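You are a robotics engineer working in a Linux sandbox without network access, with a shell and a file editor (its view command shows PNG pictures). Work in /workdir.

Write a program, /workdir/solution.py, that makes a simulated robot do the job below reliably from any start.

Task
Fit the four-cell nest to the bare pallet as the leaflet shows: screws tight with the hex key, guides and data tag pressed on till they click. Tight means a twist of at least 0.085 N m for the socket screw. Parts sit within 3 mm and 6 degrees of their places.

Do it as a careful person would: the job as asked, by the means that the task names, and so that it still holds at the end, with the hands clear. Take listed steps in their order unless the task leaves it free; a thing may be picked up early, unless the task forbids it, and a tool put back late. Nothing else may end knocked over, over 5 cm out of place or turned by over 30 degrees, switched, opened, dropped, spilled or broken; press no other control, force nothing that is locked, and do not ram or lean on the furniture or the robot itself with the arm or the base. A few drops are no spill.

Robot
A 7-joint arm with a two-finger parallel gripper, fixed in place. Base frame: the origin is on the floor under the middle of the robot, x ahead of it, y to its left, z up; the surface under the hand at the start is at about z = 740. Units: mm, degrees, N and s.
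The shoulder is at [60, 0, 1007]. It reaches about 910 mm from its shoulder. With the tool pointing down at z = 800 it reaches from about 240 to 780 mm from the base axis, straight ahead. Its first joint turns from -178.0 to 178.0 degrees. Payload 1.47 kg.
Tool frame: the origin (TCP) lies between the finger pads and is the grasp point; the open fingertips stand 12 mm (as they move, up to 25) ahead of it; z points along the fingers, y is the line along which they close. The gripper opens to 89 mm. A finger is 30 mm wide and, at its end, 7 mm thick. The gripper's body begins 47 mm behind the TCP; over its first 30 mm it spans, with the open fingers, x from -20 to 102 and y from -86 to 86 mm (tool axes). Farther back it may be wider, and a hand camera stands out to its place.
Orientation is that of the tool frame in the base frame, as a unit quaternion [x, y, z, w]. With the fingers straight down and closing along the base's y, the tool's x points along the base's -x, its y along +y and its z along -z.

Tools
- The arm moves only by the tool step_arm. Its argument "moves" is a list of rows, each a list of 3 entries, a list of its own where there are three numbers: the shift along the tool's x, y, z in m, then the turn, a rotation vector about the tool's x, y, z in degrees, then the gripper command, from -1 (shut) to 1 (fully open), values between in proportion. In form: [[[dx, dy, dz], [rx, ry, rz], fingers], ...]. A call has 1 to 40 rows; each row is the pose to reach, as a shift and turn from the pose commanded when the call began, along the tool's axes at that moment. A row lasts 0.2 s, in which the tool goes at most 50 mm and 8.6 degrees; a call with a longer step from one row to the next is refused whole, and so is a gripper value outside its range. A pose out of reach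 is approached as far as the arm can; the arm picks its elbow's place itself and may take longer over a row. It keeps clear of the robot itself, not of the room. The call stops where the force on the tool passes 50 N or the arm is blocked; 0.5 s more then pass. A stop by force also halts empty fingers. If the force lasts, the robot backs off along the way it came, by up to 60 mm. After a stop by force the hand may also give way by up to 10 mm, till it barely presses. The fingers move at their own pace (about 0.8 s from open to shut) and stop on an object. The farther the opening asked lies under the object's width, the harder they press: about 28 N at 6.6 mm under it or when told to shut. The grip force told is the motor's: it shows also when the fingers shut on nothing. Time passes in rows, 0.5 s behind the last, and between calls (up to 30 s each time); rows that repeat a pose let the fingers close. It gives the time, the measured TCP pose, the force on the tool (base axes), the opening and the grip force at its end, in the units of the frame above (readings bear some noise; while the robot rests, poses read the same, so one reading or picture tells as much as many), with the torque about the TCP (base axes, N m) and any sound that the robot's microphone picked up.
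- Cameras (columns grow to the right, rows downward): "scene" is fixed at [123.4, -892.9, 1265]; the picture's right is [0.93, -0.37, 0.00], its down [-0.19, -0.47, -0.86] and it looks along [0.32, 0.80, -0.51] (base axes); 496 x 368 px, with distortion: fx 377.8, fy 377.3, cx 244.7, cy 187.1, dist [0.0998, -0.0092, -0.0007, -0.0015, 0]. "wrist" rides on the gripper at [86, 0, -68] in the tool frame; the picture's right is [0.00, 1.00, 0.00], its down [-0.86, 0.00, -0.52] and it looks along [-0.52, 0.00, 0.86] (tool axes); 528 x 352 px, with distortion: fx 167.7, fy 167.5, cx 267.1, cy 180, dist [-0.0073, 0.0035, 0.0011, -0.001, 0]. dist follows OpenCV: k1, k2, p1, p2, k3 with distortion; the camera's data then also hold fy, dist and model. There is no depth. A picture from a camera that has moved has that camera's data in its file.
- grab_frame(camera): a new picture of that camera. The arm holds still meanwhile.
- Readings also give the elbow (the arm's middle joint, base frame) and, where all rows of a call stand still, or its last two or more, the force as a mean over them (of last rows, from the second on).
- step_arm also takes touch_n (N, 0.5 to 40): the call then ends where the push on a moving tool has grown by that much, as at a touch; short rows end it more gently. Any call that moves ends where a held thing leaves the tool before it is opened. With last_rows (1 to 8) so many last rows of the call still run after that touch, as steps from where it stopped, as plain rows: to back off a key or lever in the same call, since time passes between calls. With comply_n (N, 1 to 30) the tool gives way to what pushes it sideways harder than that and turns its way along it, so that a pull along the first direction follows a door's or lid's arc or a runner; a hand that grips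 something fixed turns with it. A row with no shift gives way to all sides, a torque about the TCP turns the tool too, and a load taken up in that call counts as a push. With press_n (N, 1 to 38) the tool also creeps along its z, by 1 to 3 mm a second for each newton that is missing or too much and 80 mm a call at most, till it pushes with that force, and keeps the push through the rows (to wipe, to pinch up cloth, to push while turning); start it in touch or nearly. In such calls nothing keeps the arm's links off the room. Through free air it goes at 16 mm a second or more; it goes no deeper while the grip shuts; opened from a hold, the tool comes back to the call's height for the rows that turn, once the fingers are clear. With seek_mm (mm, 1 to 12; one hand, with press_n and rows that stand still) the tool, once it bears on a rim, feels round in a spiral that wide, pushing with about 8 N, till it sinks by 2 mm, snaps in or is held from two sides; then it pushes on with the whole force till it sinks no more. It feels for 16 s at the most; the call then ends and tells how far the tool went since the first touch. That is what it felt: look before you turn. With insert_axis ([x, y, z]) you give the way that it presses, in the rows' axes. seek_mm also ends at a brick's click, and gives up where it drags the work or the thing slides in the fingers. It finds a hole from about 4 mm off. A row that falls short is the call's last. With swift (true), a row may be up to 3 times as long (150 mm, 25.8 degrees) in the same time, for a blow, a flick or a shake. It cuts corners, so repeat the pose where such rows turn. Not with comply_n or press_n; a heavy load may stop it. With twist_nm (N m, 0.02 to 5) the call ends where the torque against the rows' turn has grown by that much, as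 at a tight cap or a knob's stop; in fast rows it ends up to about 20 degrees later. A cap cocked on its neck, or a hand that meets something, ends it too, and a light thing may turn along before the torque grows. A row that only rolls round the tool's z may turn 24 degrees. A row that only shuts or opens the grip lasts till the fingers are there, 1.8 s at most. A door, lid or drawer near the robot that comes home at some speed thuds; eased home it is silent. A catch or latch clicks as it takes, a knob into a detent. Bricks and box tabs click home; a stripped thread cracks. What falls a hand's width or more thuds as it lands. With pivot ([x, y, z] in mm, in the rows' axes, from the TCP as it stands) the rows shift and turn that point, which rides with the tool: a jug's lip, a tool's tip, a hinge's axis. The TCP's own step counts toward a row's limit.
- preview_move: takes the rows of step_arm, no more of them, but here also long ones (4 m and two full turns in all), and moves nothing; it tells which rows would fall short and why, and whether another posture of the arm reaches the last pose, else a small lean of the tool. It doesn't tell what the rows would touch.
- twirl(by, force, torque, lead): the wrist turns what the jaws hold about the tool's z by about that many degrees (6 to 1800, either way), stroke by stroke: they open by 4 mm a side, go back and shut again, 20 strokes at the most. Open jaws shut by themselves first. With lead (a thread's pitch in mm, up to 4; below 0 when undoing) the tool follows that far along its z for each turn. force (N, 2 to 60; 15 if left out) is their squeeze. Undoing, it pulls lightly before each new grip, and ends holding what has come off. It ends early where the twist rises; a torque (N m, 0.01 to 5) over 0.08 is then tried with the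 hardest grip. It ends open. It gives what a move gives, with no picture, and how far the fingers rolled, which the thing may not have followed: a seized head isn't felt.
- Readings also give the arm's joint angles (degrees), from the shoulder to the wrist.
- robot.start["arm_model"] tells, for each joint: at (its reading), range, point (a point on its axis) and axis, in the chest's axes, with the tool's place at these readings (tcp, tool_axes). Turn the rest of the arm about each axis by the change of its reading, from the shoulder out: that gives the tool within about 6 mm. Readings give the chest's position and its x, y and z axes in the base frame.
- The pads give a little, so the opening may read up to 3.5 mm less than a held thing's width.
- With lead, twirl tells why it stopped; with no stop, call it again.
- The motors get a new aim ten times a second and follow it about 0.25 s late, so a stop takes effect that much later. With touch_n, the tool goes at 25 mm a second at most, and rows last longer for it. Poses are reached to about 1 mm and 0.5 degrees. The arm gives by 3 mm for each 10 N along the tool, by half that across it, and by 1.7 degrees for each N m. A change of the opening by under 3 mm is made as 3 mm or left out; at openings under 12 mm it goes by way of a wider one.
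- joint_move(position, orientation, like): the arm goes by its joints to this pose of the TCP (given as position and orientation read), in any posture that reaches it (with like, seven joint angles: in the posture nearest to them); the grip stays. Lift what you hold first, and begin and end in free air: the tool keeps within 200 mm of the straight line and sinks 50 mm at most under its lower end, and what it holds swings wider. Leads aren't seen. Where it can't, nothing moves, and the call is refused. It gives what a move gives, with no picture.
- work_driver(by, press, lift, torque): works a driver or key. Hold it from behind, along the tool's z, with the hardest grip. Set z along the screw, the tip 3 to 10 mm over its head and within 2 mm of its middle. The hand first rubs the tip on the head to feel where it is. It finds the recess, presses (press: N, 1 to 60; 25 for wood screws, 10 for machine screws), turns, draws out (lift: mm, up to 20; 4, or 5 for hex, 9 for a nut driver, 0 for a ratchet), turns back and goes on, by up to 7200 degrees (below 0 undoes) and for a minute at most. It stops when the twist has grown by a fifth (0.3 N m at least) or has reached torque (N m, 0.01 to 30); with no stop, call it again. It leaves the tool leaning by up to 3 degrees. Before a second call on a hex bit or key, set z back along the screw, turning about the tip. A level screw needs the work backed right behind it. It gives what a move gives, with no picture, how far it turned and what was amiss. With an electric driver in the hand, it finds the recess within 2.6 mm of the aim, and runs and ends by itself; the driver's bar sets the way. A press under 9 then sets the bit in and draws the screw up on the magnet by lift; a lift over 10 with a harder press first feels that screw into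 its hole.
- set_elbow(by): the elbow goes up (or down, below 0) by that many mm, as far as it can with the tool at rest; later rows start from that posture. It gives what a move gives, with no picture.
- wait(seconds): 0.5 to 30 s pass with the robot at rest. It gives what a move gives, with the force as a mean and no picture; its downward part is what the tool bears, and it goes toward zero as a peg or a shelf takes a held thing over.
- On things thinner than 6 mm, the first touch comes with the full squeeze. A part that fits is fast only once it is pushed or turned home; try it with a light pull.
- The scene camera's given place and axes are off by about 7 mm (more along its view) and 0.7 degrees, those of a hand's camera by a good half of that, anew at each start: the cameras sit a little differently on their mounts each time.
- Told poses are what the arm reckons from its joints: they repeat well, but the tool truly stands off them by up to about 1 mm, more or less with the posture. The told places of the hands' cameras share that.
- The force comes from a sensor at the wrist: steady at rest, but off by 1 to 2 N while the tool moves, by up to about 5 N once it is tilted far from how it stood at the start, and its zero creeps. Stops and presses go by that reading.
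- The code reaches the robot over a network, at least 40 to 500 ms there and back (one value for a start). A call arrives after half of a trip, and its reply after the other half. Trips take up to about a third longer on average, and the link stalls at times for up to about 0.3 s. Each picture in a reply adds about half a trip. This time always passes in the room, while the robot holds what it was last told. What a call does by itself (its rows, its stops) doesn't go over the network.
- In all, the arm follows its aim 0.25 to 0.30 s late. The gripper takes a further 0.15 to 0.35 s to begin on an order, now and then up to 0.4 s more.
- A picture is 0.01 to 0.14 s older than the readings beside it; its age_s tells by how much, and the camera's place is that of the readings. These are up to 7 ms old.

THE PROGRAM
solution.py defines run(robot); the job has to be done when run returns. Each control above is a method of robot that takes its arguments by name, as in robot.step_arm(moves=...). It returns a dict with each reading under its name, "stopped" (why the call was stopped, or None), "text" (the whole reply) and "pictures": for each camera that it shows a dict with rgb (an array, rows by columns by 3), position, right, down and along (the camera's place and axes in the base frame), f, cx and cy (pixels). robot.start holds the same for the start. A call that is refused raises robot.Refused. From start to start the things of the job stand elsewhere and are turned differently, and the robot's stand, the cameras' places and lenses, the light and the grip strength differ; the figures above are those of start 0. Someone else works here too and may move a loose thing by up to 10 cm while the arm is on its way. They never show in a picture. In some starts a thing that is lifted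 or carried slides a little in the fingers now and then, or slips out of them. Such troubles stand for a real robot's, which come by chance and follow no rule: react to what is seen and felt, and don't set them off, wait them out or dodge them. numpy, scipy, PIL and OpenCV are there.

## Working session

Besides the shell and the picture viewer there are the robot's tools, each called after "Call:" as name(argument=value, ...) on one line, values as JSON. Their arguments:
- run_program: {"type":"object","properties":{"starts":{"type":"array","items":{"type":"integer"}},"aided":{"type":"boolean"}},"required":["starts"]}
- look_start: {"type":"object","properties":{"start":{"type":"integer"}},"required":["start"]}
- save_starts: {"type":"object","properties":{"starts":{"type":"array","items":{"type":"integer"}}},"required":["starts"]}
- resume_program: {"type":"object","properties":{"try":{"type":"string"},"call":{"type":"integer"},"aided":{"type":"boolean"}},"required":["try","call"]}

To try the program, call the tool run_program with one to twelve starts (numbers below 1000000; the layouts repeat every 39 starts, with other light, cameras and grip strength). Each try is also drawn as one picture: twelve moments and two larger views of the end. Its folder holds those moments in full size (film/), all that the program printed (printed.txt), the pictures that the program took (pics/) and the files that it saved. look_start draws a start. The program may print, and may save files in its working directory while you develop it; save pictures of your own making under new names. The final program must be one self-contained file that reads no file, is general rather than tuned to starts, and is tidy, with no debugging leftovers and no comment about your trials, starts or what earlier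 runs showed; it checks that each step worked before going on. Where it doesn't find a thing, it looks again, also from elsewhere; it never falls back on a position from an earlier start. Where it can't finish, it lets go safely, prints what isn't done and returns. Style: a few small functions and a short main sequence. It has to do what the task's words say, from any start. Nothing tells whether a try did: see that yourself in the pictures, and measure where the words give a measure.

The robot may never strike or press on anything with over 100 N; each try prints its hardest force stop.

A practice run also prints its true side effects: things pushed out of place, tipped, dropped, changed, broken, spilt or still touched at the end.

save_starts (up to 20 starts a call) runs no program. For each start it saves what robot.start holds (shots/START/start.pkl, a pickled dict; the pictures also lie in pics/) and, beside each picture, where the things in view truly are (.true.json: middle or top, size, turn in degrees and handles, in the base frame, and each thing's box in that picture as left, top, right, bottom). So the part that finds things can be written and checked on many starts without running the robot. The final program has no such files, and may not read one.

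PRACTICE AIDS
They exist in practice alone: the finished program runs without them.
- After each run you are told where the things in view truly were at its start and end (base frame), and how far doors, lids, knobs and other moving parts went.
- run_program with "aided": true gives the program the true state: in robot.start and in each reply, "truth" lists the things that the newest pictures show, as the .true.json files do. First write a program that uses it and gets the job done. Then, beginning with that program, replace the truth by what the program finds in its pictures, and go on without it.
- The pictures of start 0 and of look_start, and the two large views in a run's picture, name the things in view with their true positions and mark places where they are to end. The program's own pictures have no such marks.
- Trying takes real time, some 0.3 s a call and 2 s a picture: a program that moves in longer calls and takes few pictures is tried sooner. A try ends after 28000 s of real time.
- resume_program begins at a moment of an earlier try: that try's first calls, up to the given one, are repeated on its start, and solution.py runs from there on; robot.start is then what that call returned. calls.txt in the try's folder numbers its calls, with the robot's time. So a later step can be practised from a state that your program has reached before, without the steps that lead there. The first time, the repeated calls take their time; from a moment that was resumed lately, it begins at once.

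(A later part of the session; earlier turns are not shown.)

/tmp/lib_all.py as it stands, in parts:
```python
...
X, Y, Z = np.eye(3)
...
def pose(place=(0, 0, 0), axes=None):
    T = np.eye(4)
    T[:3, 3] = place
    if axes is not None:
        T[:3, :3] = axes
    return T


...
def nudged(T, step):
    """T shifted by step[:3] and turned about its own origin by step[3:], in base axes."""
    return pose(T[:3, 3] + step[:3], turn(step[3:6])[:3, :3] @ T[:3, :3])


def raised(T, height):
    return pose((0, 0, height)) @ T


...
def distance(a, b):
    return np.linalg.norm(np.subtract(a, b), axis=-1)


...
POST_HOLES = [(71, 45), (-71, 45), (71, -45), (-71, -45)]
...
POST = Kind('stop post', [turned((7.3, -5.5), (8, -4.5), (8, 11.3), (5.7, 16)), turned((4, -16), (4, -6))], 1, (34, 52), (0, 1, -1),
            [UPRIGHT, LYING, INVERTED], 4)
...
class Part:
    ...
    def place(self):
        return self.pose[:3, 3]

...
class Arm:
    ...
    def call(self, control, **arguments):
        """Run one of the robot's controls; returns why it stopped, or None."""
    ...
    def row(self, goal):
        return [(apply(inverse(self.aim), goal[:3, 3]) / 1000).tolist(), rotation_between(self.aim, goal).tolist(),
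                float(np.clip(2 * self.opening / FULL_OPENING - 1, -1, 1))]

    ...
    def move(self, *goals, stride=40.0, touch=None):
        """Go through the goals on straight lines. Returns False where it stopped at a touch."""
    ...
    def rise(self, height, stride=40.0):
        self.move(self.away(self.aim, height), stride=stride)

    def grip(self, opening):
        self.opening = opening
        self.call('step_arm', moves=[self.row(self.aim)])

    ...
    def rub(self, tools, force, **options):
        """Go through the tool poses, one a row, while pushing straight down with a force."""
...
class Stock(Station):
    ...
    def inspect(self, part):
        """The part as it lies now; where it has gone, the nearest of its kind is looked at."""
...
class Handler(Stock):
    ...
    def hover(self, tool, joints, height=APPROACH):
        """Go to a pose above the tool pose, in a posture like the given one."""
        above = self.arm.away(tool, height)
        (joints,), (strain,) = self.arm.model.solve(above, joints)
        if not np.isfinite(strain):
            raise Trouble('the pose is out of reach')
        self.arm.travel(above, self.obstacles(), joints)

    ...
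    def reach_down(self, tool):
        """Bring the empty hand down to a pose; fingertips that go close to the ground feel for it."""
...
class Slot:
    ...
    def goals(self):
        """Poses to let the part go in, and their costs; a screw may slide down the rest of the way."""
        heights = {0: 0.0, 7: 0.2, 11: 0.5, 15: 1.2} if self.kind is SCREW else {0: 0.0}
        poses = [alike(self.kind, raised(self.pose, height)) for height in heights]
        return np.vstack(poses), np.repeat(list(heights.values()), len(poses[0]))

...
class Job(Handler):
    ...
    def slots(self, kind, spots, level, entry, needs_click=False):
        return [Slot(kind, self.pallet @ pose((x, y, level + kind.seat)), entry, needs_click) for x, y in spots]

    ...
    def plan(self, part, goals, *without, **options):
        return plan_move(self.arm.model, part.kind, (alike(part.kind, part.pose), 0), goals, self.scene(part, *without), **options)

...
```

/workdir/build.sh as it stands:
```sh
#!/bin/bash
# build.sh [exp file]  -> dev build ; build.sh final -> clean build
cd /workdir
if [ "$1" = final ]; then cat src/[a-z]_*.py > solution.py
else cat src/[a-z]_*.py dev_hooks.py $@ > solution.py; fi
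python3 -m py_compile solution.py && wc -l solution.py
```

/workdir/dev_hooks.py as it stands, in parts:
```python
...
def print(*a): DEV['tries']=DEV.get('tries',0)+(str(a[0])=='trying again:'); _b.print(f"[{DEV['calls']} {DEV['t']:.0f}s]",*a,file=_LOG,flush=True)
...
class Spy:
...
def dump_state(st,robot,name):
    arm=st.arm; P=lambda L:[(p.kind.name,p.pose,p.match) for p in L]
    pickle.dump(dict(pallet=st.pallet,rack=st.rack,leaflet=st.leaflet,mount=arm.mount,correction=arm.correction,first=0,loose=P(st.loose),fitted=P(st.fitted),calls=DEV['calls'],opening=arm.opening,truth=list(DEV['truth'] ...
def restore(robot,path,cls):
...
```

```bash
cd /workdir && sed -n '/^\[56[0-9] /,/^\[66[0-9] /p' runs/034_start21/log.txt | sed -E 's/ +/ /g; s/\. / /g' | grep -v "pressed" | cut -c1-260 | head -48; grep "take stop" runs/034_start21/log.txt | cut -c1-120; python3 - <<'EOF'
import json
for n in (21,19,17):
  for c in ('scene','wrist'):
    print([t for t in json.load(open(f'/workdir/shots/{n}/pics/000_{c}.true.json'))['things'] if t['name'] in('stop post','socket screw') and t['tilt'] not in (0,) and t['tilt']<80 or t['name']=='stop post' and t['centre'][2]>761])
EOF
```

```text
[562 1156s] felt 1.2
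[563 1159s] step_arm {'press_n': 35} [248.9, 399.0, 835.4] F [-5.9, -12.8, 34.9] w 0.0 ['heard: snap']
[566 1162s] near 113 [-1.1 -0.7 0 ] m0.84
[566 1162s] DONE side guide true-est [-0.52 -1.75 -1.14] tilt 0 0.0 yaw 135.0 -44.9 
[566 1162s] === advance stop post [71 45 26.]
[570 1176s] take stop post [290 -35 -6.] m0.83 cost 0.7 w 16 31 tilts -3 0 to [71 45 26.] view 116
[574 1185s] near 116 [ 0.4 0.1 -0 ] m0.81
[576 1190s] felt -2.2
[579 1193s] step_arm {} [486.0, 229.0, 792.1] F [-0.3, -0.3, 0.9] w 15.5 ['stopped in row 3: the force on the tool passed its limit at 50 N (the readings are from after the stop)']
[579 1193s] trying again: the arm stopped: stopped in row 3: the force on the tool passed its limit at 50 N (the readings are from after the stop); the commanded pose is now the measured one
[580 1195s] step_arm {} [484.9, 228.8, 794.0] F [2.3, 1.0, -1.0] w 15.5 ['stopped in row 3: the force on the tool passed its limit at 50 N (the readings are from after the stop)']
[580 1195s] while recovering: the arm stopped: stopped in row 3: the force on the tool passed its limit at 50 N (the readings are from after the stop); the commanded pose is now the measured one
[581 1196s] step_arm {} [484.4, 228.9, 836.8] F [0.1, -0.1, 0.5] w 0.0 ['stopped in row 4: the held thing left the tool']
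[581 1196s] while recovering: it slipped out of the fingers
[588 1211s] near 117 [0.1 0.6 0 ] m0.82
[588 1211s] take stop post [476 19 -13.] m0.84 cost 0.7 w 16 31 tilts 0 0 to [71 45 26.] view 119
[592 1220s] near 119 [-0.2 -0.6 -0 ] m0.83
[594 1224s] felt None
[596 1227s] width 15.5
[599 1231s] hold stop post true-est [ 0.81 -1.09 -2.05] tilt 1 0.2 yaw -24.0 -60.0 ('in tool', array([ 1.3, -0.2, 2 ]))
[599 1231s] inhand fit 120 [-0.3 0.4 1.3] [ 0.1 2.1 -0.1] 0.81 tilt 0
[602 1236s] felt None
[607 1243s] near 121 [ 0.2 0.2 -0 ] m0.85
[607 1243s] DONE stop post true-est [ 1.09 -0.13 -1.14] tilt 0 0.0 yaw -24.0 -44.9 
[607 1243s] === advance stop post [-71 45 26.]
[612 1255s] take stop post [290 -35 -6.] m0.80 cost 0.7 w 16 31 tilts 2 0 to [-71 45 26.] view 124
[616 1261s] near 124 [-0.8 0.2 -0 ] m0.84
[618 1266s] felt -2.5
[621 1270s] step_arm {} [488.3, 228.9, 790.2] F [2.2, 2.5, -0.6] w 15.9 ['stopped in row 3: the force on the tool passed its limit at 50 N (the readings are from after the stop)']
[621 1270s] trying again: the arm stopped: stopped in row 3: the force on the tool passed its limit at 50 N (the readings are from after the stop); the commanded pose is now the measured one
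[622 1271s] step_arm {} [487.1, 228.4, 835.4] F [-0.2, 0.0, 0.0] w 0.0 ['stopped in row 4: the held thing left the tool']
[622 1271s] while recovering: it slipped out of the fingers
[622 1271s] LOOK FOR {'stop post': 1} view 125
[628 1276s] still missing {}
[634 1287s] near 128 [ 0.2 -0.1 0 ] m0.75
[634 1287s] take stop post [290 -35 -6.] m0.83 cost 0.7 w 16 31 tilts -2 0 to [-71 45 26.] view 130
[638 1296s] near 130 [ 0.2 -0.3 -0 ] m0.83
[640 1300s] felt -2.6
[643 1304s] step_arm {} [485.0, 228.4, 797.5] F [1.7, 1.8, 1.3] w 15.5 ['stopped in row 3: the force on the tool passed its limit at 50 N (the readings are from after the stop)']
[643 1304s] trying again: the arm stopped: stopped in row 3: the force on the tool passed its limit at 50 N (the readings are from after the stop); the commanded pose is now the measured one
[644 1305s] step_arm {} [484.2, 228.4, 799.5] F [3.0, 2.1, -1.1] w 15.5 ['stopped in row 3: the force on the tool passed its limit at 50 N (the readings are from after the stop)']
[644 1305s] while recovering: the arm stopped: stopped in row 3: the force on the tool passed its limit at 50 N (the readings are from after the stop); the commanded pose is now the measured one
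[645 1306s] step_arm {} [483.6, 228.3, 831.7] F [-0.4, 0.2, 0.6] w 0.0 ['stopped in row 3: the held thing left the tool']
[645 1306s] while recovering: it slipped out of the fingers
[650 1318s] take stop post [330 149 -14.] m0.80 cost 0.9 w 16 31 tilts 7 7 to [-71 45 26.] view 133
[654 1325s] near 133 [ 0.1 0.1 -0 ] m0.84
[656 1330s] felt None
[658 1332s] width 15.9
[570 1176s] take stop post [290. -35.  -6.] m0.83 cost 0.7 w 16 31 tilts -3 0 to [71. 45. 26.] view 116
[588 1211s] take stop post [476.  19. -13.] m0.84 cost 0.7 w 16 31 tilts 0 0 to [71. 45. 26.] view 119
[612 1255s] take stop post [290. -35.  -6.] m0.80 cost 0.7 w 16 31 tilts 2 0 to [-71.  45.  26.] view 124
[634 1287s] take stop post [290. -35.  -6.] m0.83 cost 0.7 w 16 31 tilts -2 0 to [-71.  45.  26.] view 130
[650 1318s] take stop post [330. 149. -14.] m0.80 cost 0.9 w 16 31 tilts 7 7 to [-71.  45.  26.] view 133
[675 1358s] take stop post [290. -35.  -6.] m0.81 cost 0.7 w 16 31 tilts 0 0 to [ 71. -45.  26.] view 138
[690 1380s] take stop post [290. -35.  -6.] m0.76 cost 0.7 w 16 31 tilts -2 0 to [ 71. -45.  26.] view 141
[710 1415s] take stop post [290. -35.  -6.] m0.82 cost 0.7 w 16 31 tilts -1 0 to [ 71. -45.  26.] view 147
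[727 1443s] take stop post [290. -35.   4.] m0.72 cost 3.1 w 16 31 tilts 23 -68 to [150. -85.   8.] view 153
[747 1490s] take stop post [290. -35.  -6.] m0.80 cost 0.7 w 16 31 tilts -2 0 to [ 71. -45.  26.] view 159
[769 1527s] take stop post [290. -35.   4.] m0.72 cost 3.2 w 16 31 tilts 22 -68 to [-165.  -70.    8.] view 165
[789 1572s] take stop post [290. -36.   4.] m0.78 cost 3.2 w 16 31 tilts 23 -68 to [-165.  -70.    8.] view 171
[809 1618s] take stop post [290. -36.   4.] m0.80 cost 3.2 w 16 31 tilts 23 -68 to [-165.  -70.    8.] view 177
[823 1655s] take stop post [ 299. -137.  -22.] m0.70 cost 0.2 w 16 31 tilts 0 0 to [-290.  -40.  -22.] view 180
[841 1691s] take stop post [-290.  -41.  -22.] m0.77 cost 3.7 w 16 31 tilts -67 22 to [ 71. -45.  26.] view 183
[866 1729s] take stop post [290. -35.  -5.] m0.86 cost 0.7 w 16 31 tilts 2 0 to [-71. -45.  26.] view 188
[885 1756s] take stop post [290. -35.   4.] m0.86 cost 3.2 w 16 31 tilts 21 -68 to [-165.  -70.    8.] view 194
[{'name': 'stop post', 'centre': [489.0, 228.0, 763.0], 'size': [16.0, 16.0, 32.0], 'yaw': -168.0, 'tilt': 1, 'foot_top_z': [747.0, 779.0], 'box': [283, 265, 293, 281]}]
[{'name': 'stop post', 'centre': [489.0, 228.0, 763.0], 'size': [16.0, 16.0, 32.0], 'yaw': -168.0, 'tilt': 1, 'foot_top_z': [747.0, 779.0], 'box': [233, 231, 239, 238]}]
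[{'name': 'socket screw', 'centre': [549.0, -182.0, 760.0], 'size': [10.0, 10.0, 34.0], 'yaw': -40.0, 'tilt': 24, 'foot_top_z': [742.0, 778.0], 'box': [320, 241, 328, 252]}]
[{'name': 'socket screw', 'centre': [549.0, -182.0, 760.0], 'size': [10.0, 10.0, 34.0], 'yaw': -40.0, 'tilt': 24, 'foot_top_z': [742.0, 778.0]}]
[{'name': 'stop post', 'centre': [437.0, -458.0, 758.0], 'size': [16.0, 16.0, 32.0], 'yaw': -51.0, 'tilt': 38, 'foot_top_z': [739.0, 778.0], 'box': [286, 255, 293, 271]}, {'name': 'socket screw', 'centre': [582.0, -418.0, 746.0], 'size': [10.0, 10.0, 34.0], 'yaw': 41.0, 'tilt': 76, 'foot_top_z': [737.0, 755.0], 'box': [350, 259, 362, 264]}]
[{'name': 'stop post', 'centre': [437.0, -458.0, 758.0], 'size': [16.0, 16.0, 32.0], 'yaw': -51.0, 'tilt': 38, 'foot_top_z': [739.0, 778.0], 'box': [50, 106, 64, 115]}, {'name': 'socket screw', 'centre': [582.0, -418.0, 746.0], 'size': [10.0, 10.0, 34.0], 'yaw': 41.0, 'tilt': 76, 'foot_top_z': [737.0, 755.0], 'box': [104, 162, 119, 170]}]
```

```bash
cd /workdir && C=$(python3 -c "
import pickle; S=pickle.load(open('runs/034_start21/state.pkl','rb')); print(S['calls'])"); echo $C
cat > exp_jam.py <<'EOF'
def run(robot):
    robot=Spy(robot); st=restore(robot,'/workdir/runs/034_start21/state.pkl',Job); arm=st.arm
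    def tr(tag): print(tag,arm.tool[:3,3],arm.force,arm.twist,arm.width,[(t['centre'],t['yaw'],t['tilt']) for t in DEV['last_truth'] if t['name']=='stop post' and distance(t['centre'][:2],(489,228))<20])
    try:
        p=st.inspect(min((p for p in st.loose if p.kind is POST),key=lambda p:distance(p.place,(489,228,763))))
        p.pose=pose((*p.place[:2],763))
        pl=st.plan(p,st.slots(POST,POST_HOLES,22,12)[0].goals()); tool=pl.start@pl.hold
        st.hover(tool,pl.joints[0]); arm.grip(pl.opening); st.reach_down(tool); arm.grip(0); tr('gripped')
        print('lift',arm.move(raised(tool,14),stride=3,touch=15)); tr('lifted')
        for k in range(4):
            base=arm.aim
            s=arm.rub([nudged(base,np.r_[0,0,0,0,0,a]) for a in (8,16,24,32,24,16,8,0,-8,-16,-24,-32,-24,-16,-8,0)],1) if False else None
            top=raised(base,6*(k==0)+2)
            try: arm.move(top,nudged(top,np.r_[0,0,0,0,0,30]),stride=3); tr('twist+'); arm.move(nudged(top,np.r_[0,0,0,0,0,-30])); tr('twist-'); arm.move(top); tr('back')
            except Trouble as t: print('T',t); tr('stop')
        dump_state(st,robot,'state_j.pkl')
    except Watchdog: pass
EOF
./build.sh dev_trace.py exp_jam.py
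```

```text
34
2211 solution.py
```

Call:
resume_program(try="034_start21", call=34, aided=true)

```text
start 21: the program ran to its end; ended at 98 s after 24 calls; force stops 0; side effects: pa stop1 is still touched; picture: runs/035_start21/film.png
truly, at the start (base frame, mm): nest rail middle [105.0, 666.0, 751.0], turned -117.0 degrees; stop post middle [424.0, 150.0, 748.0], turned 134.0 degrees; stop post middle [489.0, 228.0, 763.0], turned -168.0 degrees; nest rail middle [10.0, 789.0, 751.0], turned -118.0 degrees; stop post middle [647.0, 330.0, 756.0], turned -131.0 degrees; stop post middle [659.0, 135.0, 756.0], turned -37.0 degrees; coding peg middle [614.0, 95.0, 759.0], turned 18.0 degrees; side guide middle [178.0, 356.0, 760.0], turned -37.0 degrees; socket screw middle [343.0, 192.0, 744.0], turned -72.0 degrees; socket screw middle [575.0, 207.0, 748.0], turned 49.0 degrees; side guide middle [211.0, 227.0, 749.0], turned -52.0 degrees; socket screw middle [243.0, 293.0, 744.0], turned -155.0 degrees; socket screw middle [294.0, 179.0, 744.0], turned -164.0 degrees; data tag middle [-3.0, 501.0, 748.0], turned 15.0 degrees; bare pallet middle [309.0, 457.0, 761.0], turned -45.0 degrees
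truly, at the end (base frame, mm): nest rail middle [105.0, 666.0, 751.0], turned -117.0 degrees; stop post middle [424.0, 150.0, 748.0], turned 134.0 degrees; stop post middle [489.0, 228.0, 765.0], turned -166.0 degrees; nest rail middle [10.0, 789.0, 751.0], turned -118.0 degrees; stop post middle [647.0, 330.0, 756.0], turned -131.0 degrees; stop post middle [659.0, 135.0, 756.0], turned -37.0 degrees; coding peg middle [614.0, 95.0, 759.0], turned 18.0 degrees; side guide middle [178.0, 356.0, 760.0], turned -37.0 degrees; socket screw middle [343.0, 192.0, 744.0], turned -72.0 degrees; socket screw middle [575.0, 207.0, 748.0], turned 49.0 degrees; side guide middle [211.0, 227.0, 749.0], turned -52.0 degrees; socket screw middle [243.0, 293.0, 744.0], turned -155.0 degrees; socket screw middle [294.0, 179.0, 744.0], turned -164.0 degrees; data tag middle [-3.0, 501.0, 748.0], turned 15.0 degrees; hex key middle [606.0, 203.0, 796.0], turned 45.0 degrees; bare pallet middle [309.0, 457.0, 761.0], turned -45.0 degrees
```

```bash
cd /workdir && cat runs/035_start21/log.txt | sed -E 's/ +/ /g; s/\. / /g' | cut -c1-200
```

```text
[43 71s] felt -0.9
[45 74s] gripped [489.5 228.4 785.2] [1.8 0 0.3] -0.01 15.5 [([489.0, 228.0, 763.0], -168.0, 0)]
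[46 75s] lift False
[46 75s] lifted [489.5 228.4 785.2] [1.3 0 0 ] -0.01 15.5 [([489.0, 228.0, 763.0], -168.0, 0)]
[47 77s] twist+ [490.2 227.2 787.1] [ 8 1.2 -13.6] -0.15 15.5 [([489.0, 228.0, 763.0], -164.0, 0)]
[48 80s] twist- [488.7 227.6 789.2] [ 5.3 1.4 -9.9] 0.13 15.5 [([489.0, 228.0, 763.0], -174.0, 0)]
[49 81s] back [489.4 227.2 790.2] [ 2.9 -1.7 -8.4] -0.08 15.5 [([489.0, 228.0, 764.0], -167.0, 0)]
[50 83s] twist+ [490 227.8 792.1] [ 5 -0.1 -11.3] -0.14 15.5 [([489.0, 228.0, 764.0], -164.0, 0)]
[51 85s] twist- [489.3 228.8 793.8] [ 0.7 -0.6 -5.3] 0.12 15.5 [([489.0, 228.0, 764.0], -174.0, 0)]
[52 87s] back [489.3 228.8 794.3] [ 0.5 -0.4 -3.5] -0.09 15.5 [([489.0, 228.0, 764.0], -166.0, 0)]
[53 88s] twist+ [489.9 228.5 795.3] [ 3 -0.3 -6.4] -0.14 15.5 [([489.0, 228.0, 764.0], -164.0, 0)]
[54 91s] twist- [489.3 228.8 796.4] [ 2.1 1.2 -4.4] 0.15 15.5 [([489.0, 228.0, 764.0], -174.0, 0)]
[55 92s] back [489.4 228.2 796.5] [ 1.7 -1.6 -3.1] -0.1 15.9 [([489.0, 228.0, 764.0], -166.0, 0)]
[56 94s] twist+ [489.5 228.6 797.2] [ 3.5 0.6 -6 ] -0.14 15.5 [([489.0, 228.0, 764.0], -164.0, 0)]
[57 96s] twist- [489.4 228.8 798.3] [ 1.3 0.5 -3.2] 0.12 15.5 [([489.0, 228.0, 765.0], -174.0, 0)]
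[58 98s] back [489.5 228 798.7] [ 0.6 -0.6 -2.9] -0.07 15.5 [([489.0, 228.0, 765.0], -166.0, 0)]
```

```bash
cd /workdir && cat > exp_jam.py <<'EOF'
def run(robot):
    robot=Spy(robot); st=restore(robot,'/workdir/runs/034_start21/state.pkl',Job); arm=st.arm
    def tr(tag): print(tag,arm.tool[:3,3],arm.force,arm.twist,arm.width,[(t['centre'],t['yaw'],t['tilt']) for t in DEV['last_truth'] if t['name']=='stop post' and distance(t['centre'][:2],(489,228))<20])
    try:
        p=st.inspect(min((p for p in st.loose if p.kind is POST),key=lambda p:distance(p.place,(489,228,763))))
        p.pose=pose((*p.place[:2],763))
        pl=st.plan(p,st.slots(POST,POST_HOLES,22,12)[0].goals()); tool=pl.start@pl.hold
        st.hover(tool,pl.joints[0]); arm.grip(pl.opening); st.reach_down(tool)
        for F in (20,30,38,38):
            arm.grip(0); tr('gripped')
            for k in range(4):
                s=arm.call('step_arm',moves=[arm.row(arm.aim)]*15,press_n=F,insert_axis=(Z@arm.aim[:3,:3]).tolist()); arm.aim=arm.tool; tr(f'pull {F} {s}')
                if arm.tool[2,3]>tool[2,3]+22 or arm.width<5: break
            if arm.width>5 and abs(arm.force[2])<5: break
            arm.grip(24); arm.move(raised(tool,8)); st.reach_down(tool)
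        arm.grip(30); arm.rise(50)
    except Watchdog: pass
EOF
./build.sh dev_trace.py exp_jam.py
```

```text
2211 solution.py
```

Call:
resume_program(try="034_start21", call=34, aided=true)

```text
start 21: the program ran to its end; ended at 140 s after 45 calls; force stops 4, the hardest at 50 N; side effects: none; picture: runs/036_start21/film.png
truly, at the start (base frame, mm): nest rail middle [105.0, 666.0, 751.0], turned -117.0 degrees; stop post middle [424.0, 150.0, 748.0], turned 134.0 degrees; stop post middle [489.0, 228.0, 763.0], turned -168.0 degrees; nest rail middle [10.0, 789.0, 751.0], turned -118.0 degrees; stop post middle [647.0, 330.0, 756.0], turned -131.0 degrees; stop post middle [659.0, 135.0, 756.0], turned -37.0 degrees; coding peg middle [614.0, 95.0, 759.0], turned 18.0 degrees; side guide middle [178.0, 356.0, 760.0], turned -37.0 degrees; socket screw middle [343.0, 192.0, 744.0], turned -72.0 degrees; socket screw middle [575.0, 207.0, 748.0], turned 49.0 degrees; side guide middle [211.0, 227.0, 749.0], turned -52.0 degrees; socket screw middle [243.0, 293.0, 744.0], turned -155.0 degrees; socket screw middle [294.0, 179.0, 744.0], turned -164.0 degrees; data tag middle [-3.0, 501.0, 748.0], turned 15.0 degrees; bare pallet middle [309.0, 457.0, 761.0], turned -45.0 degrees
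truly, at the end (base frame, mm): nest rail middle [105.0, 666.0, 751.0], turned -117.0 degrees; stop post middle [424.0, 150.0, 748.0], turned 134.0 degrees; stop post middle [489.0, 228.0, 769.0], turned -169.0 degrees; nest rail middle [10.0, 789.0, 751.0], turned -118.0 degrees; stop post middle [647.0, 330.0, 756.0], turned -131.0 degrees; stop post middle [659.0, 135.0, 756.0], turned -37.0 degrees; coding peg middle [614.0, 95.0, 759.0], turned 18.0 degrees; side guide middle [178.0, 356.0, 760.0], turned -37.0 degrees; socket screw middle [343.0, 192.0, 744.0], turned -72.0 degrees; socket screw middle [575.0, 207.0, 748.0], turned 49.0 degrees; side guide middle [211.0, 227.0, 749.0], turned -52.0 degrees; socket screw middle [243.0, 293.0, 744.0], turned -155.0 degrees; socket screw middle [294.0, 179.0, 744.0], turned -164.0 degrees; data tag middle [-3.0, 501.0, 748.0], turned 15.0 degrees; hex key middle [606.0, 203.0, 796.0], turned 45.0 degrees; bare pallet middle [309.0, 457.0, 761.0], turned -45.0 degrees
```

```bash
cd /workdir && cat runs/036_start21/log.txt | sed -E 's/ +/ /g; s/\. / /g' | cut -c1-200
```

```text
[43 71s] felt -1.0
[45 73s] gripped [489.4 228.7 785.3] [2.8 0.1 0.2] -0.01 15.5 [([489.0, 228.0, 763.0], -168.0, 0)]
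[46 77s] pull 20 None [489.4 228.7 785.8] [ 10.2 4.7 -19.4] -0.02 15.5 [([489.0, 228.0, 764.0], -168.0, 0)]
[47 81s] pull 20 None [489.2 228.7 786.4] [ 10.4 4.7 -19.6] -0.02 15.5 [([489.0, 228.0, 764.0], -168.0, 0)]
[48 85s] pull 20 None [489.4 228.7 787.1] [ 10.3 4.8 -19.2] -0.02 15.5 [([489.0, 228.0, 765.0], -168.0, 0)]
[49 88s] pull 20 None [489.3 228.6 787.6] [ 10.2 4.7 -19.5] -0.02 15.5 [([489.0, 228.0, 765.0], -168.0, 0)]
[52 93s] felt None
[54 95s] gripped [489.4 229.3 794.7] [1.6 0 0 ] 0.0 15.5 [([489.0, 228.0, 766.0], -169.0, 0)]
[55 99s] pull 30 None [488.9 228.5 798.3] [ 15.3 5.7 -29 ] 0.0 15.5 [([489.0, 228.0, 766.0], -169.0, 1)]
[56 103s] pull 30 None [488.9 228.3 799.2] [ 15.3 5.9 -29 ] 0.0 15.5 [([489.0, 228.0, 767.0], -169.0, 1)]
[57 107s] step_arm {'press_n': 30} [490.0, 229.8, 817.4] F [0.2, 0.0, 0.1] w 0.0 ['stopped in row 15: the held thing left the tool']
[57 107s] pull 30 stopped in row 15: the held thing left the tool; the commanded pose is now the measured one [490 229.8 817.4] [0.2 0 0.1] 0.0 0.0 [([489.0, 228.0, 768.0], -169.0, 1)]
[60 112s] felt -0.6
[62 114s] gripped [489.4 229.3 785.6] [0.4 0.3 0.2] 0.01 15.5 [([489.0, 228.0, 768.0], -169.0, 0)]
[63 115s] step_arm {'press_n': 38} [489.4, 228.5, 788.4] F [2.4, 0.9, -0.9] w 15.5 ['stopped in row 5: the force on the tool passed its limit at 50 N (the readings are from after the stop)']
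[63 115s] pull 38 stopped in row 5: the force on the tool passed its limit at 50 N (the readings are from after the stop); the commanded pose is now the measured one [489.4 228.5 788.4] [ 2.4 0.9 -0.9
[64 117s] step_arm {'press_n': 38} [489.4, 227.9, 792.2] F [0.7, 0.2, -0.7] w 15.5 ['stopped in row 5: the force on the tool passed its limit at 50 N (the readings are from after the stop)']
[64 117s] pull 38 stopped in row 5: the force on the tool passed its limit at 50 N (the readings are from after the stop); the commanded pose is now the measured one [489.4 227.9 792.2] [ 0.7 0.2 -0.7
[65 119s] step_arm {'press_n': 38} [489.7, 227.9, 819.2] F [0.1, -0.5, -0.2] w 0.0 ['stopped in row 9: the held thing left the tool']
[65 119s] pull 38 stopped in row 9: the held thing left the tool; the commanded pose is now the measured one [489.7 227.9 819.2] [ 0.1 -0.5 -0.2] -0.02 0.0 [([489.0, 228.0, 769.0], -169.0, 1)]
[68 124s] felt -0.6
[70 126s] gripped [489.4 228.3 785.5] [0.1 0.1 0.1] 0.01 15.5 [([489.0, 228.0, 769.0], -169.0, 0)]
[71 128s] step_arm {'press_n': 38} [489.4, 227.8, 788.6] F [2.0, 0.8, -0.4] w 15.5 ['stopped in row 5: the force on the tool passed its limit at 50 N (the readings are from after the stop)']
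[71 128s] pull 38 stopped in row 5: the force on the tool passed its limit at 50 N (the readings are from after the stop); the commanded pose is now the measured one [489.4 227.8 788.6] [ 2 0.8 -0.4] 
[72 130s] step_arm {'press_n': 38} [489.1, 227.3, 791.0] F [3.3, 1.3, -2.1] w 15.5 ['stopped in row 5: the force on the tool passed its limit at 50 N (the readings are from after the stop)']
[72 130s] pull 38 stopped in row 5: the force on the tool passed its limit at 50 N (the readings are from after the stop); the commanded pose is now the measured one [489.1 227.3 791 ] [ 3.3 1.3 -2.1]
[73 132s] step_arm {'press_n': 38} [489.2, 227.9, 822.0] F [0.3, -0.2, 0.3] w 0.0 ['stopped in row 9: the held thing left the tool']
[73 132s] pull 38 stopped in row 9: the held thing left the tool; the commanded pose is now the measured one [489.2 227.9 822 ] [ 0.3 -0.2 0.3] 0.01 0.0 [([489.0, 228.0, 769.0], -169.0, 2)]
[76 137s] felt -0.7
```

```bash
cd /workdir && sed -n '/^\[16[0-9] /,/^\[19[0-9] /p' runs/034_start21/log.txt | sed -E 's/ +/ /g; s/\. / /g' | grep -v "pressed" | cut -c1-200 | head -20; sed -n 168,176p runs/034_start21/calls.txt; ls runs/034_start21/state1*; ls runs/034_start21/pics | wc -l;  ls runs/034_start21/pics | sed -n 1,6p
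```

```text
[161 286s] felt None
[165 291s] near 39 [-0.3 -0.3 -0 ] m0.82
[165 291s] DONE screw true-est [ 0.37 -1.24 -1.14] tilt 0 0.0 yaw -31.0 -44.9 
[165 291s] === advance screw [-108 -45 16.]
[170 299s] near 40 [0.1 0.4 0 ] m0.75
[170 299s] SHOVE screw [366 11 -22.] [ 3 -39 0.] True 50 -56
[172 323s] MOVED hex key [606.0, 203.0, 796.0] 45.0 -> [608.0, 203.0, 796.0] 64.0 3
[173 323s] step_arm {} [588.0, 189.9, 873.0] F [-1.3, 0.3, 3.1] w 18.1 ['stopped in row 4: the force on the tool passed its limit at 63 N (the readings are from after the stop)']
[173 323s] trying again: the arm stopped: stopped in row 4: the force on the tool passed its limit at 63 N (the readings are from after the stop); the commanded pose is now the measured one
[173 325s] MOVED hex key [608.0, 203.0, 796.0] 64.0 -> [607.0, 202.0, 796.0] 76.0 3
[181 336s] near 42 [ 1 -1.2 -0 ] m0.86
[181 336s] SHOVE screw [366 11 -22.] [ 0 27 0.] False 50 -41
[185 363s] felt -0.8
[195 380s] near 44 [-0.3 0.4 0 ] m0.65
168 296.0 s grab_frame
169 298.8 s joint_move
170 299.0 s grab_frame
171 320.6 s joint_move
172 321.8 s joint_move
173 323.4 s step_arm
174 324.9 s step_arm
175 327.1 s joint_move
176 329.6 s joint_move
runs/034_start21/state108.pkl
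runs/034_start21/state140.pkl
runs/034_start21/state165.pkl
394
000_scene.json
000_scene.png
000_wrist.json
000_wrist.png
001_wrist.json
001_wrist.png
```

```bash
cd /workdir && sed -n '/^\[28[5-9] /,/^\[31[0-9] /p' runs/034_start13/log.txt | sed -E 's/ +/ /g; s/\. / /g' | cut -c1-200 | head -24; echo; sed -n '/^\[13[0-9] /,/^\[16[0-9] /p' runs/034_start23/log.txt | sed -E 's/ +/ /g; s/\. / /g' | cut -c1-200 | head -24; echo;  sed -n '/^\[18[0-9] /,/^\[25[0-9] /p' runs/034_start16/log.txt | sed -E 's/ +/ /g; s/\. / /g' | grep -v "felt\|pressed"| cut -c1-200 | head -24
```

```text
[288 533s] rub 17 5.2 e [ -0.5 0.2 105.4] hover [-0.1 -0.5 3.5] aim [0 0 3.] end [-0.6 -0.2 -6 ] [-1.7 -0.2 3.6] 0.01 False
[291 541s] trying again: the key has shifted in the fingers
[292 543s] PUT BACK
[294 546s] key tip in tool [ 0.1 -0.1 109.5]
[294 546s] hold hex key true-est [0.17 0.49 0.43] tilt 0 0.1 yaw 0.0 0.1 ('in tool', array([ 0.2, -0.5, -0.4]))
[297 550s] felt None
[297 552s] MOVED hex key [523.0, -385.0, 828.0] 0.0 -> [523.0, -384.0, 796.0] 0.0 2
[299 554s] while recovering: it slipped out of the fingers
[300 555s] step_arm {} [524.8, -384.3, 900.5] F [-0.4, 0.2, -0.2] w 0.0 ['stopped in row 3: the held thing left the tool']
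[300 555s] while recovering: the arm stopped: stopped in row 3: the held thing left the tool; the commanded pose is now the measured one
[300 555s] === advance hex key [390 30 26.]
[300 555s] LOOK FOR {'hex key': 1} view 68
[306 562s] near 68 [ 0.7 0.8 -0 ] m0.89
[306 562s] still missing {}
[307 562s] near 71 [ 0.6 0.8 -0 ] m0.86
[307 562s] DONE hex key true-est [ 0.03 0.21 -0.24] tilt 2 0.0 yaw 0.0 0.1 
[312 570s] near 72 [ 0.2 -0.1 -0 ] m0.80

[130 203s] pressed (5, 0.6) {} [ 0.2 -0.1 -0.2] [-1.9 -0.1 5.8]
[132 205s] felt 0.2
[133 207s] pressed (5, 0.6) {} [ 0.2 0 -0.1] [-1.2 0.2 4.1]
[135 209s] felt 0.3
[136 210s] pressed (5, 0.6) {} [ 0.1 0 -0.2] [-0.5 0.3 5.5]
[138 213s] felt 0.1
[139 215s] pressed (5, 0.6) {} [ 0.1 0 -0.2] [-1.3 0.1 4.3]
[139 215s] way in False
[139 215s] trying again: the screw does not go in
[140 216s] PUT BACK
[144 224s] felt 0.9
[151 238s] take screw [ 343 -187 -26.] m0.91 cost 2.6 w 10 25 tilts -48 38 to [108 45 27.] view 29
[155 246s] near 29 [-0.3 0.2 -0 ] m0.90
[157 250s] felt -0.7
[160 254s] width 9.5

[186 320s] near 43 [-0.3 0.4 -0 ] m0.87
[186 320s] DONE screw true-est [-0.58 0.43 -0.34] tilt 0 0.0 yaw -103.0 -89.9 
[186 320s] === advance screw [-108 -45 16.]
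[199 342s] LOOK FOR {} view 48
[199 342s] still missing {}
[199 342s] trying again: it is no longer where it was seen
[208 363s] LOOK FOR {'screw': 1} view 52
[214 373s] still missing {}
[214 373s] trying again: it is no longer where it was seen
[220 387s] near 55 [ 0.4 -0.6 0 ] m0.65
[220 387s] take screw [488 81 -26.] m0.90 cost 0.6 w 10 25 tilts -19 -20 to [150 85 4.] view 57
[223 392s] near 57 [-0.3 -0 -0 ] m0.88
[228 400s] width 9.7
[238 417s] take screw [151 85 4.] m0.88 cost 3.1 w 10 25 tilts -41 45 to [-108 -45 27.] view 60
[242 426s] near 60 [ 0.2 0.1 -0 ] m0.86
[247 435s] width 9.7
[250 439s] hold screw true-est [ 0.24 -0.17 -0.75] tilt 1 0.2 yaw 15.0 0.3 ('in tool', array([0.7, 0.2, 0.4]))
```

```bash
cd /workdir && cat build.sh && wc -l src/*
```

```text
#!/bin/bash
# build.sh [exp file]  -> dev build ; build.sh final -> clean build
cd /workdir
if [ "$1" = final ]; then cat src/[a-z]_*.py > solution.py
else cat src/[a-z]_*.py dev_hooks.py $@ > solution.py; fi
python3 -m py_compile solution.py && wc -l solution.py
   166 src/a_geometry.py
   141 src/b_models.py
    64 src/c_kinematics.py
   160 src/d_camera.py
   307 src/e_finding.py
   181 src/f_arm.py
   180 src/g_station.py
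   232 src/h_planning.py
   143 src/i_stock.py
   165 src/j_handling.py
   333 src/k_job.py
    24 src/z_main.py
  2096 total
```

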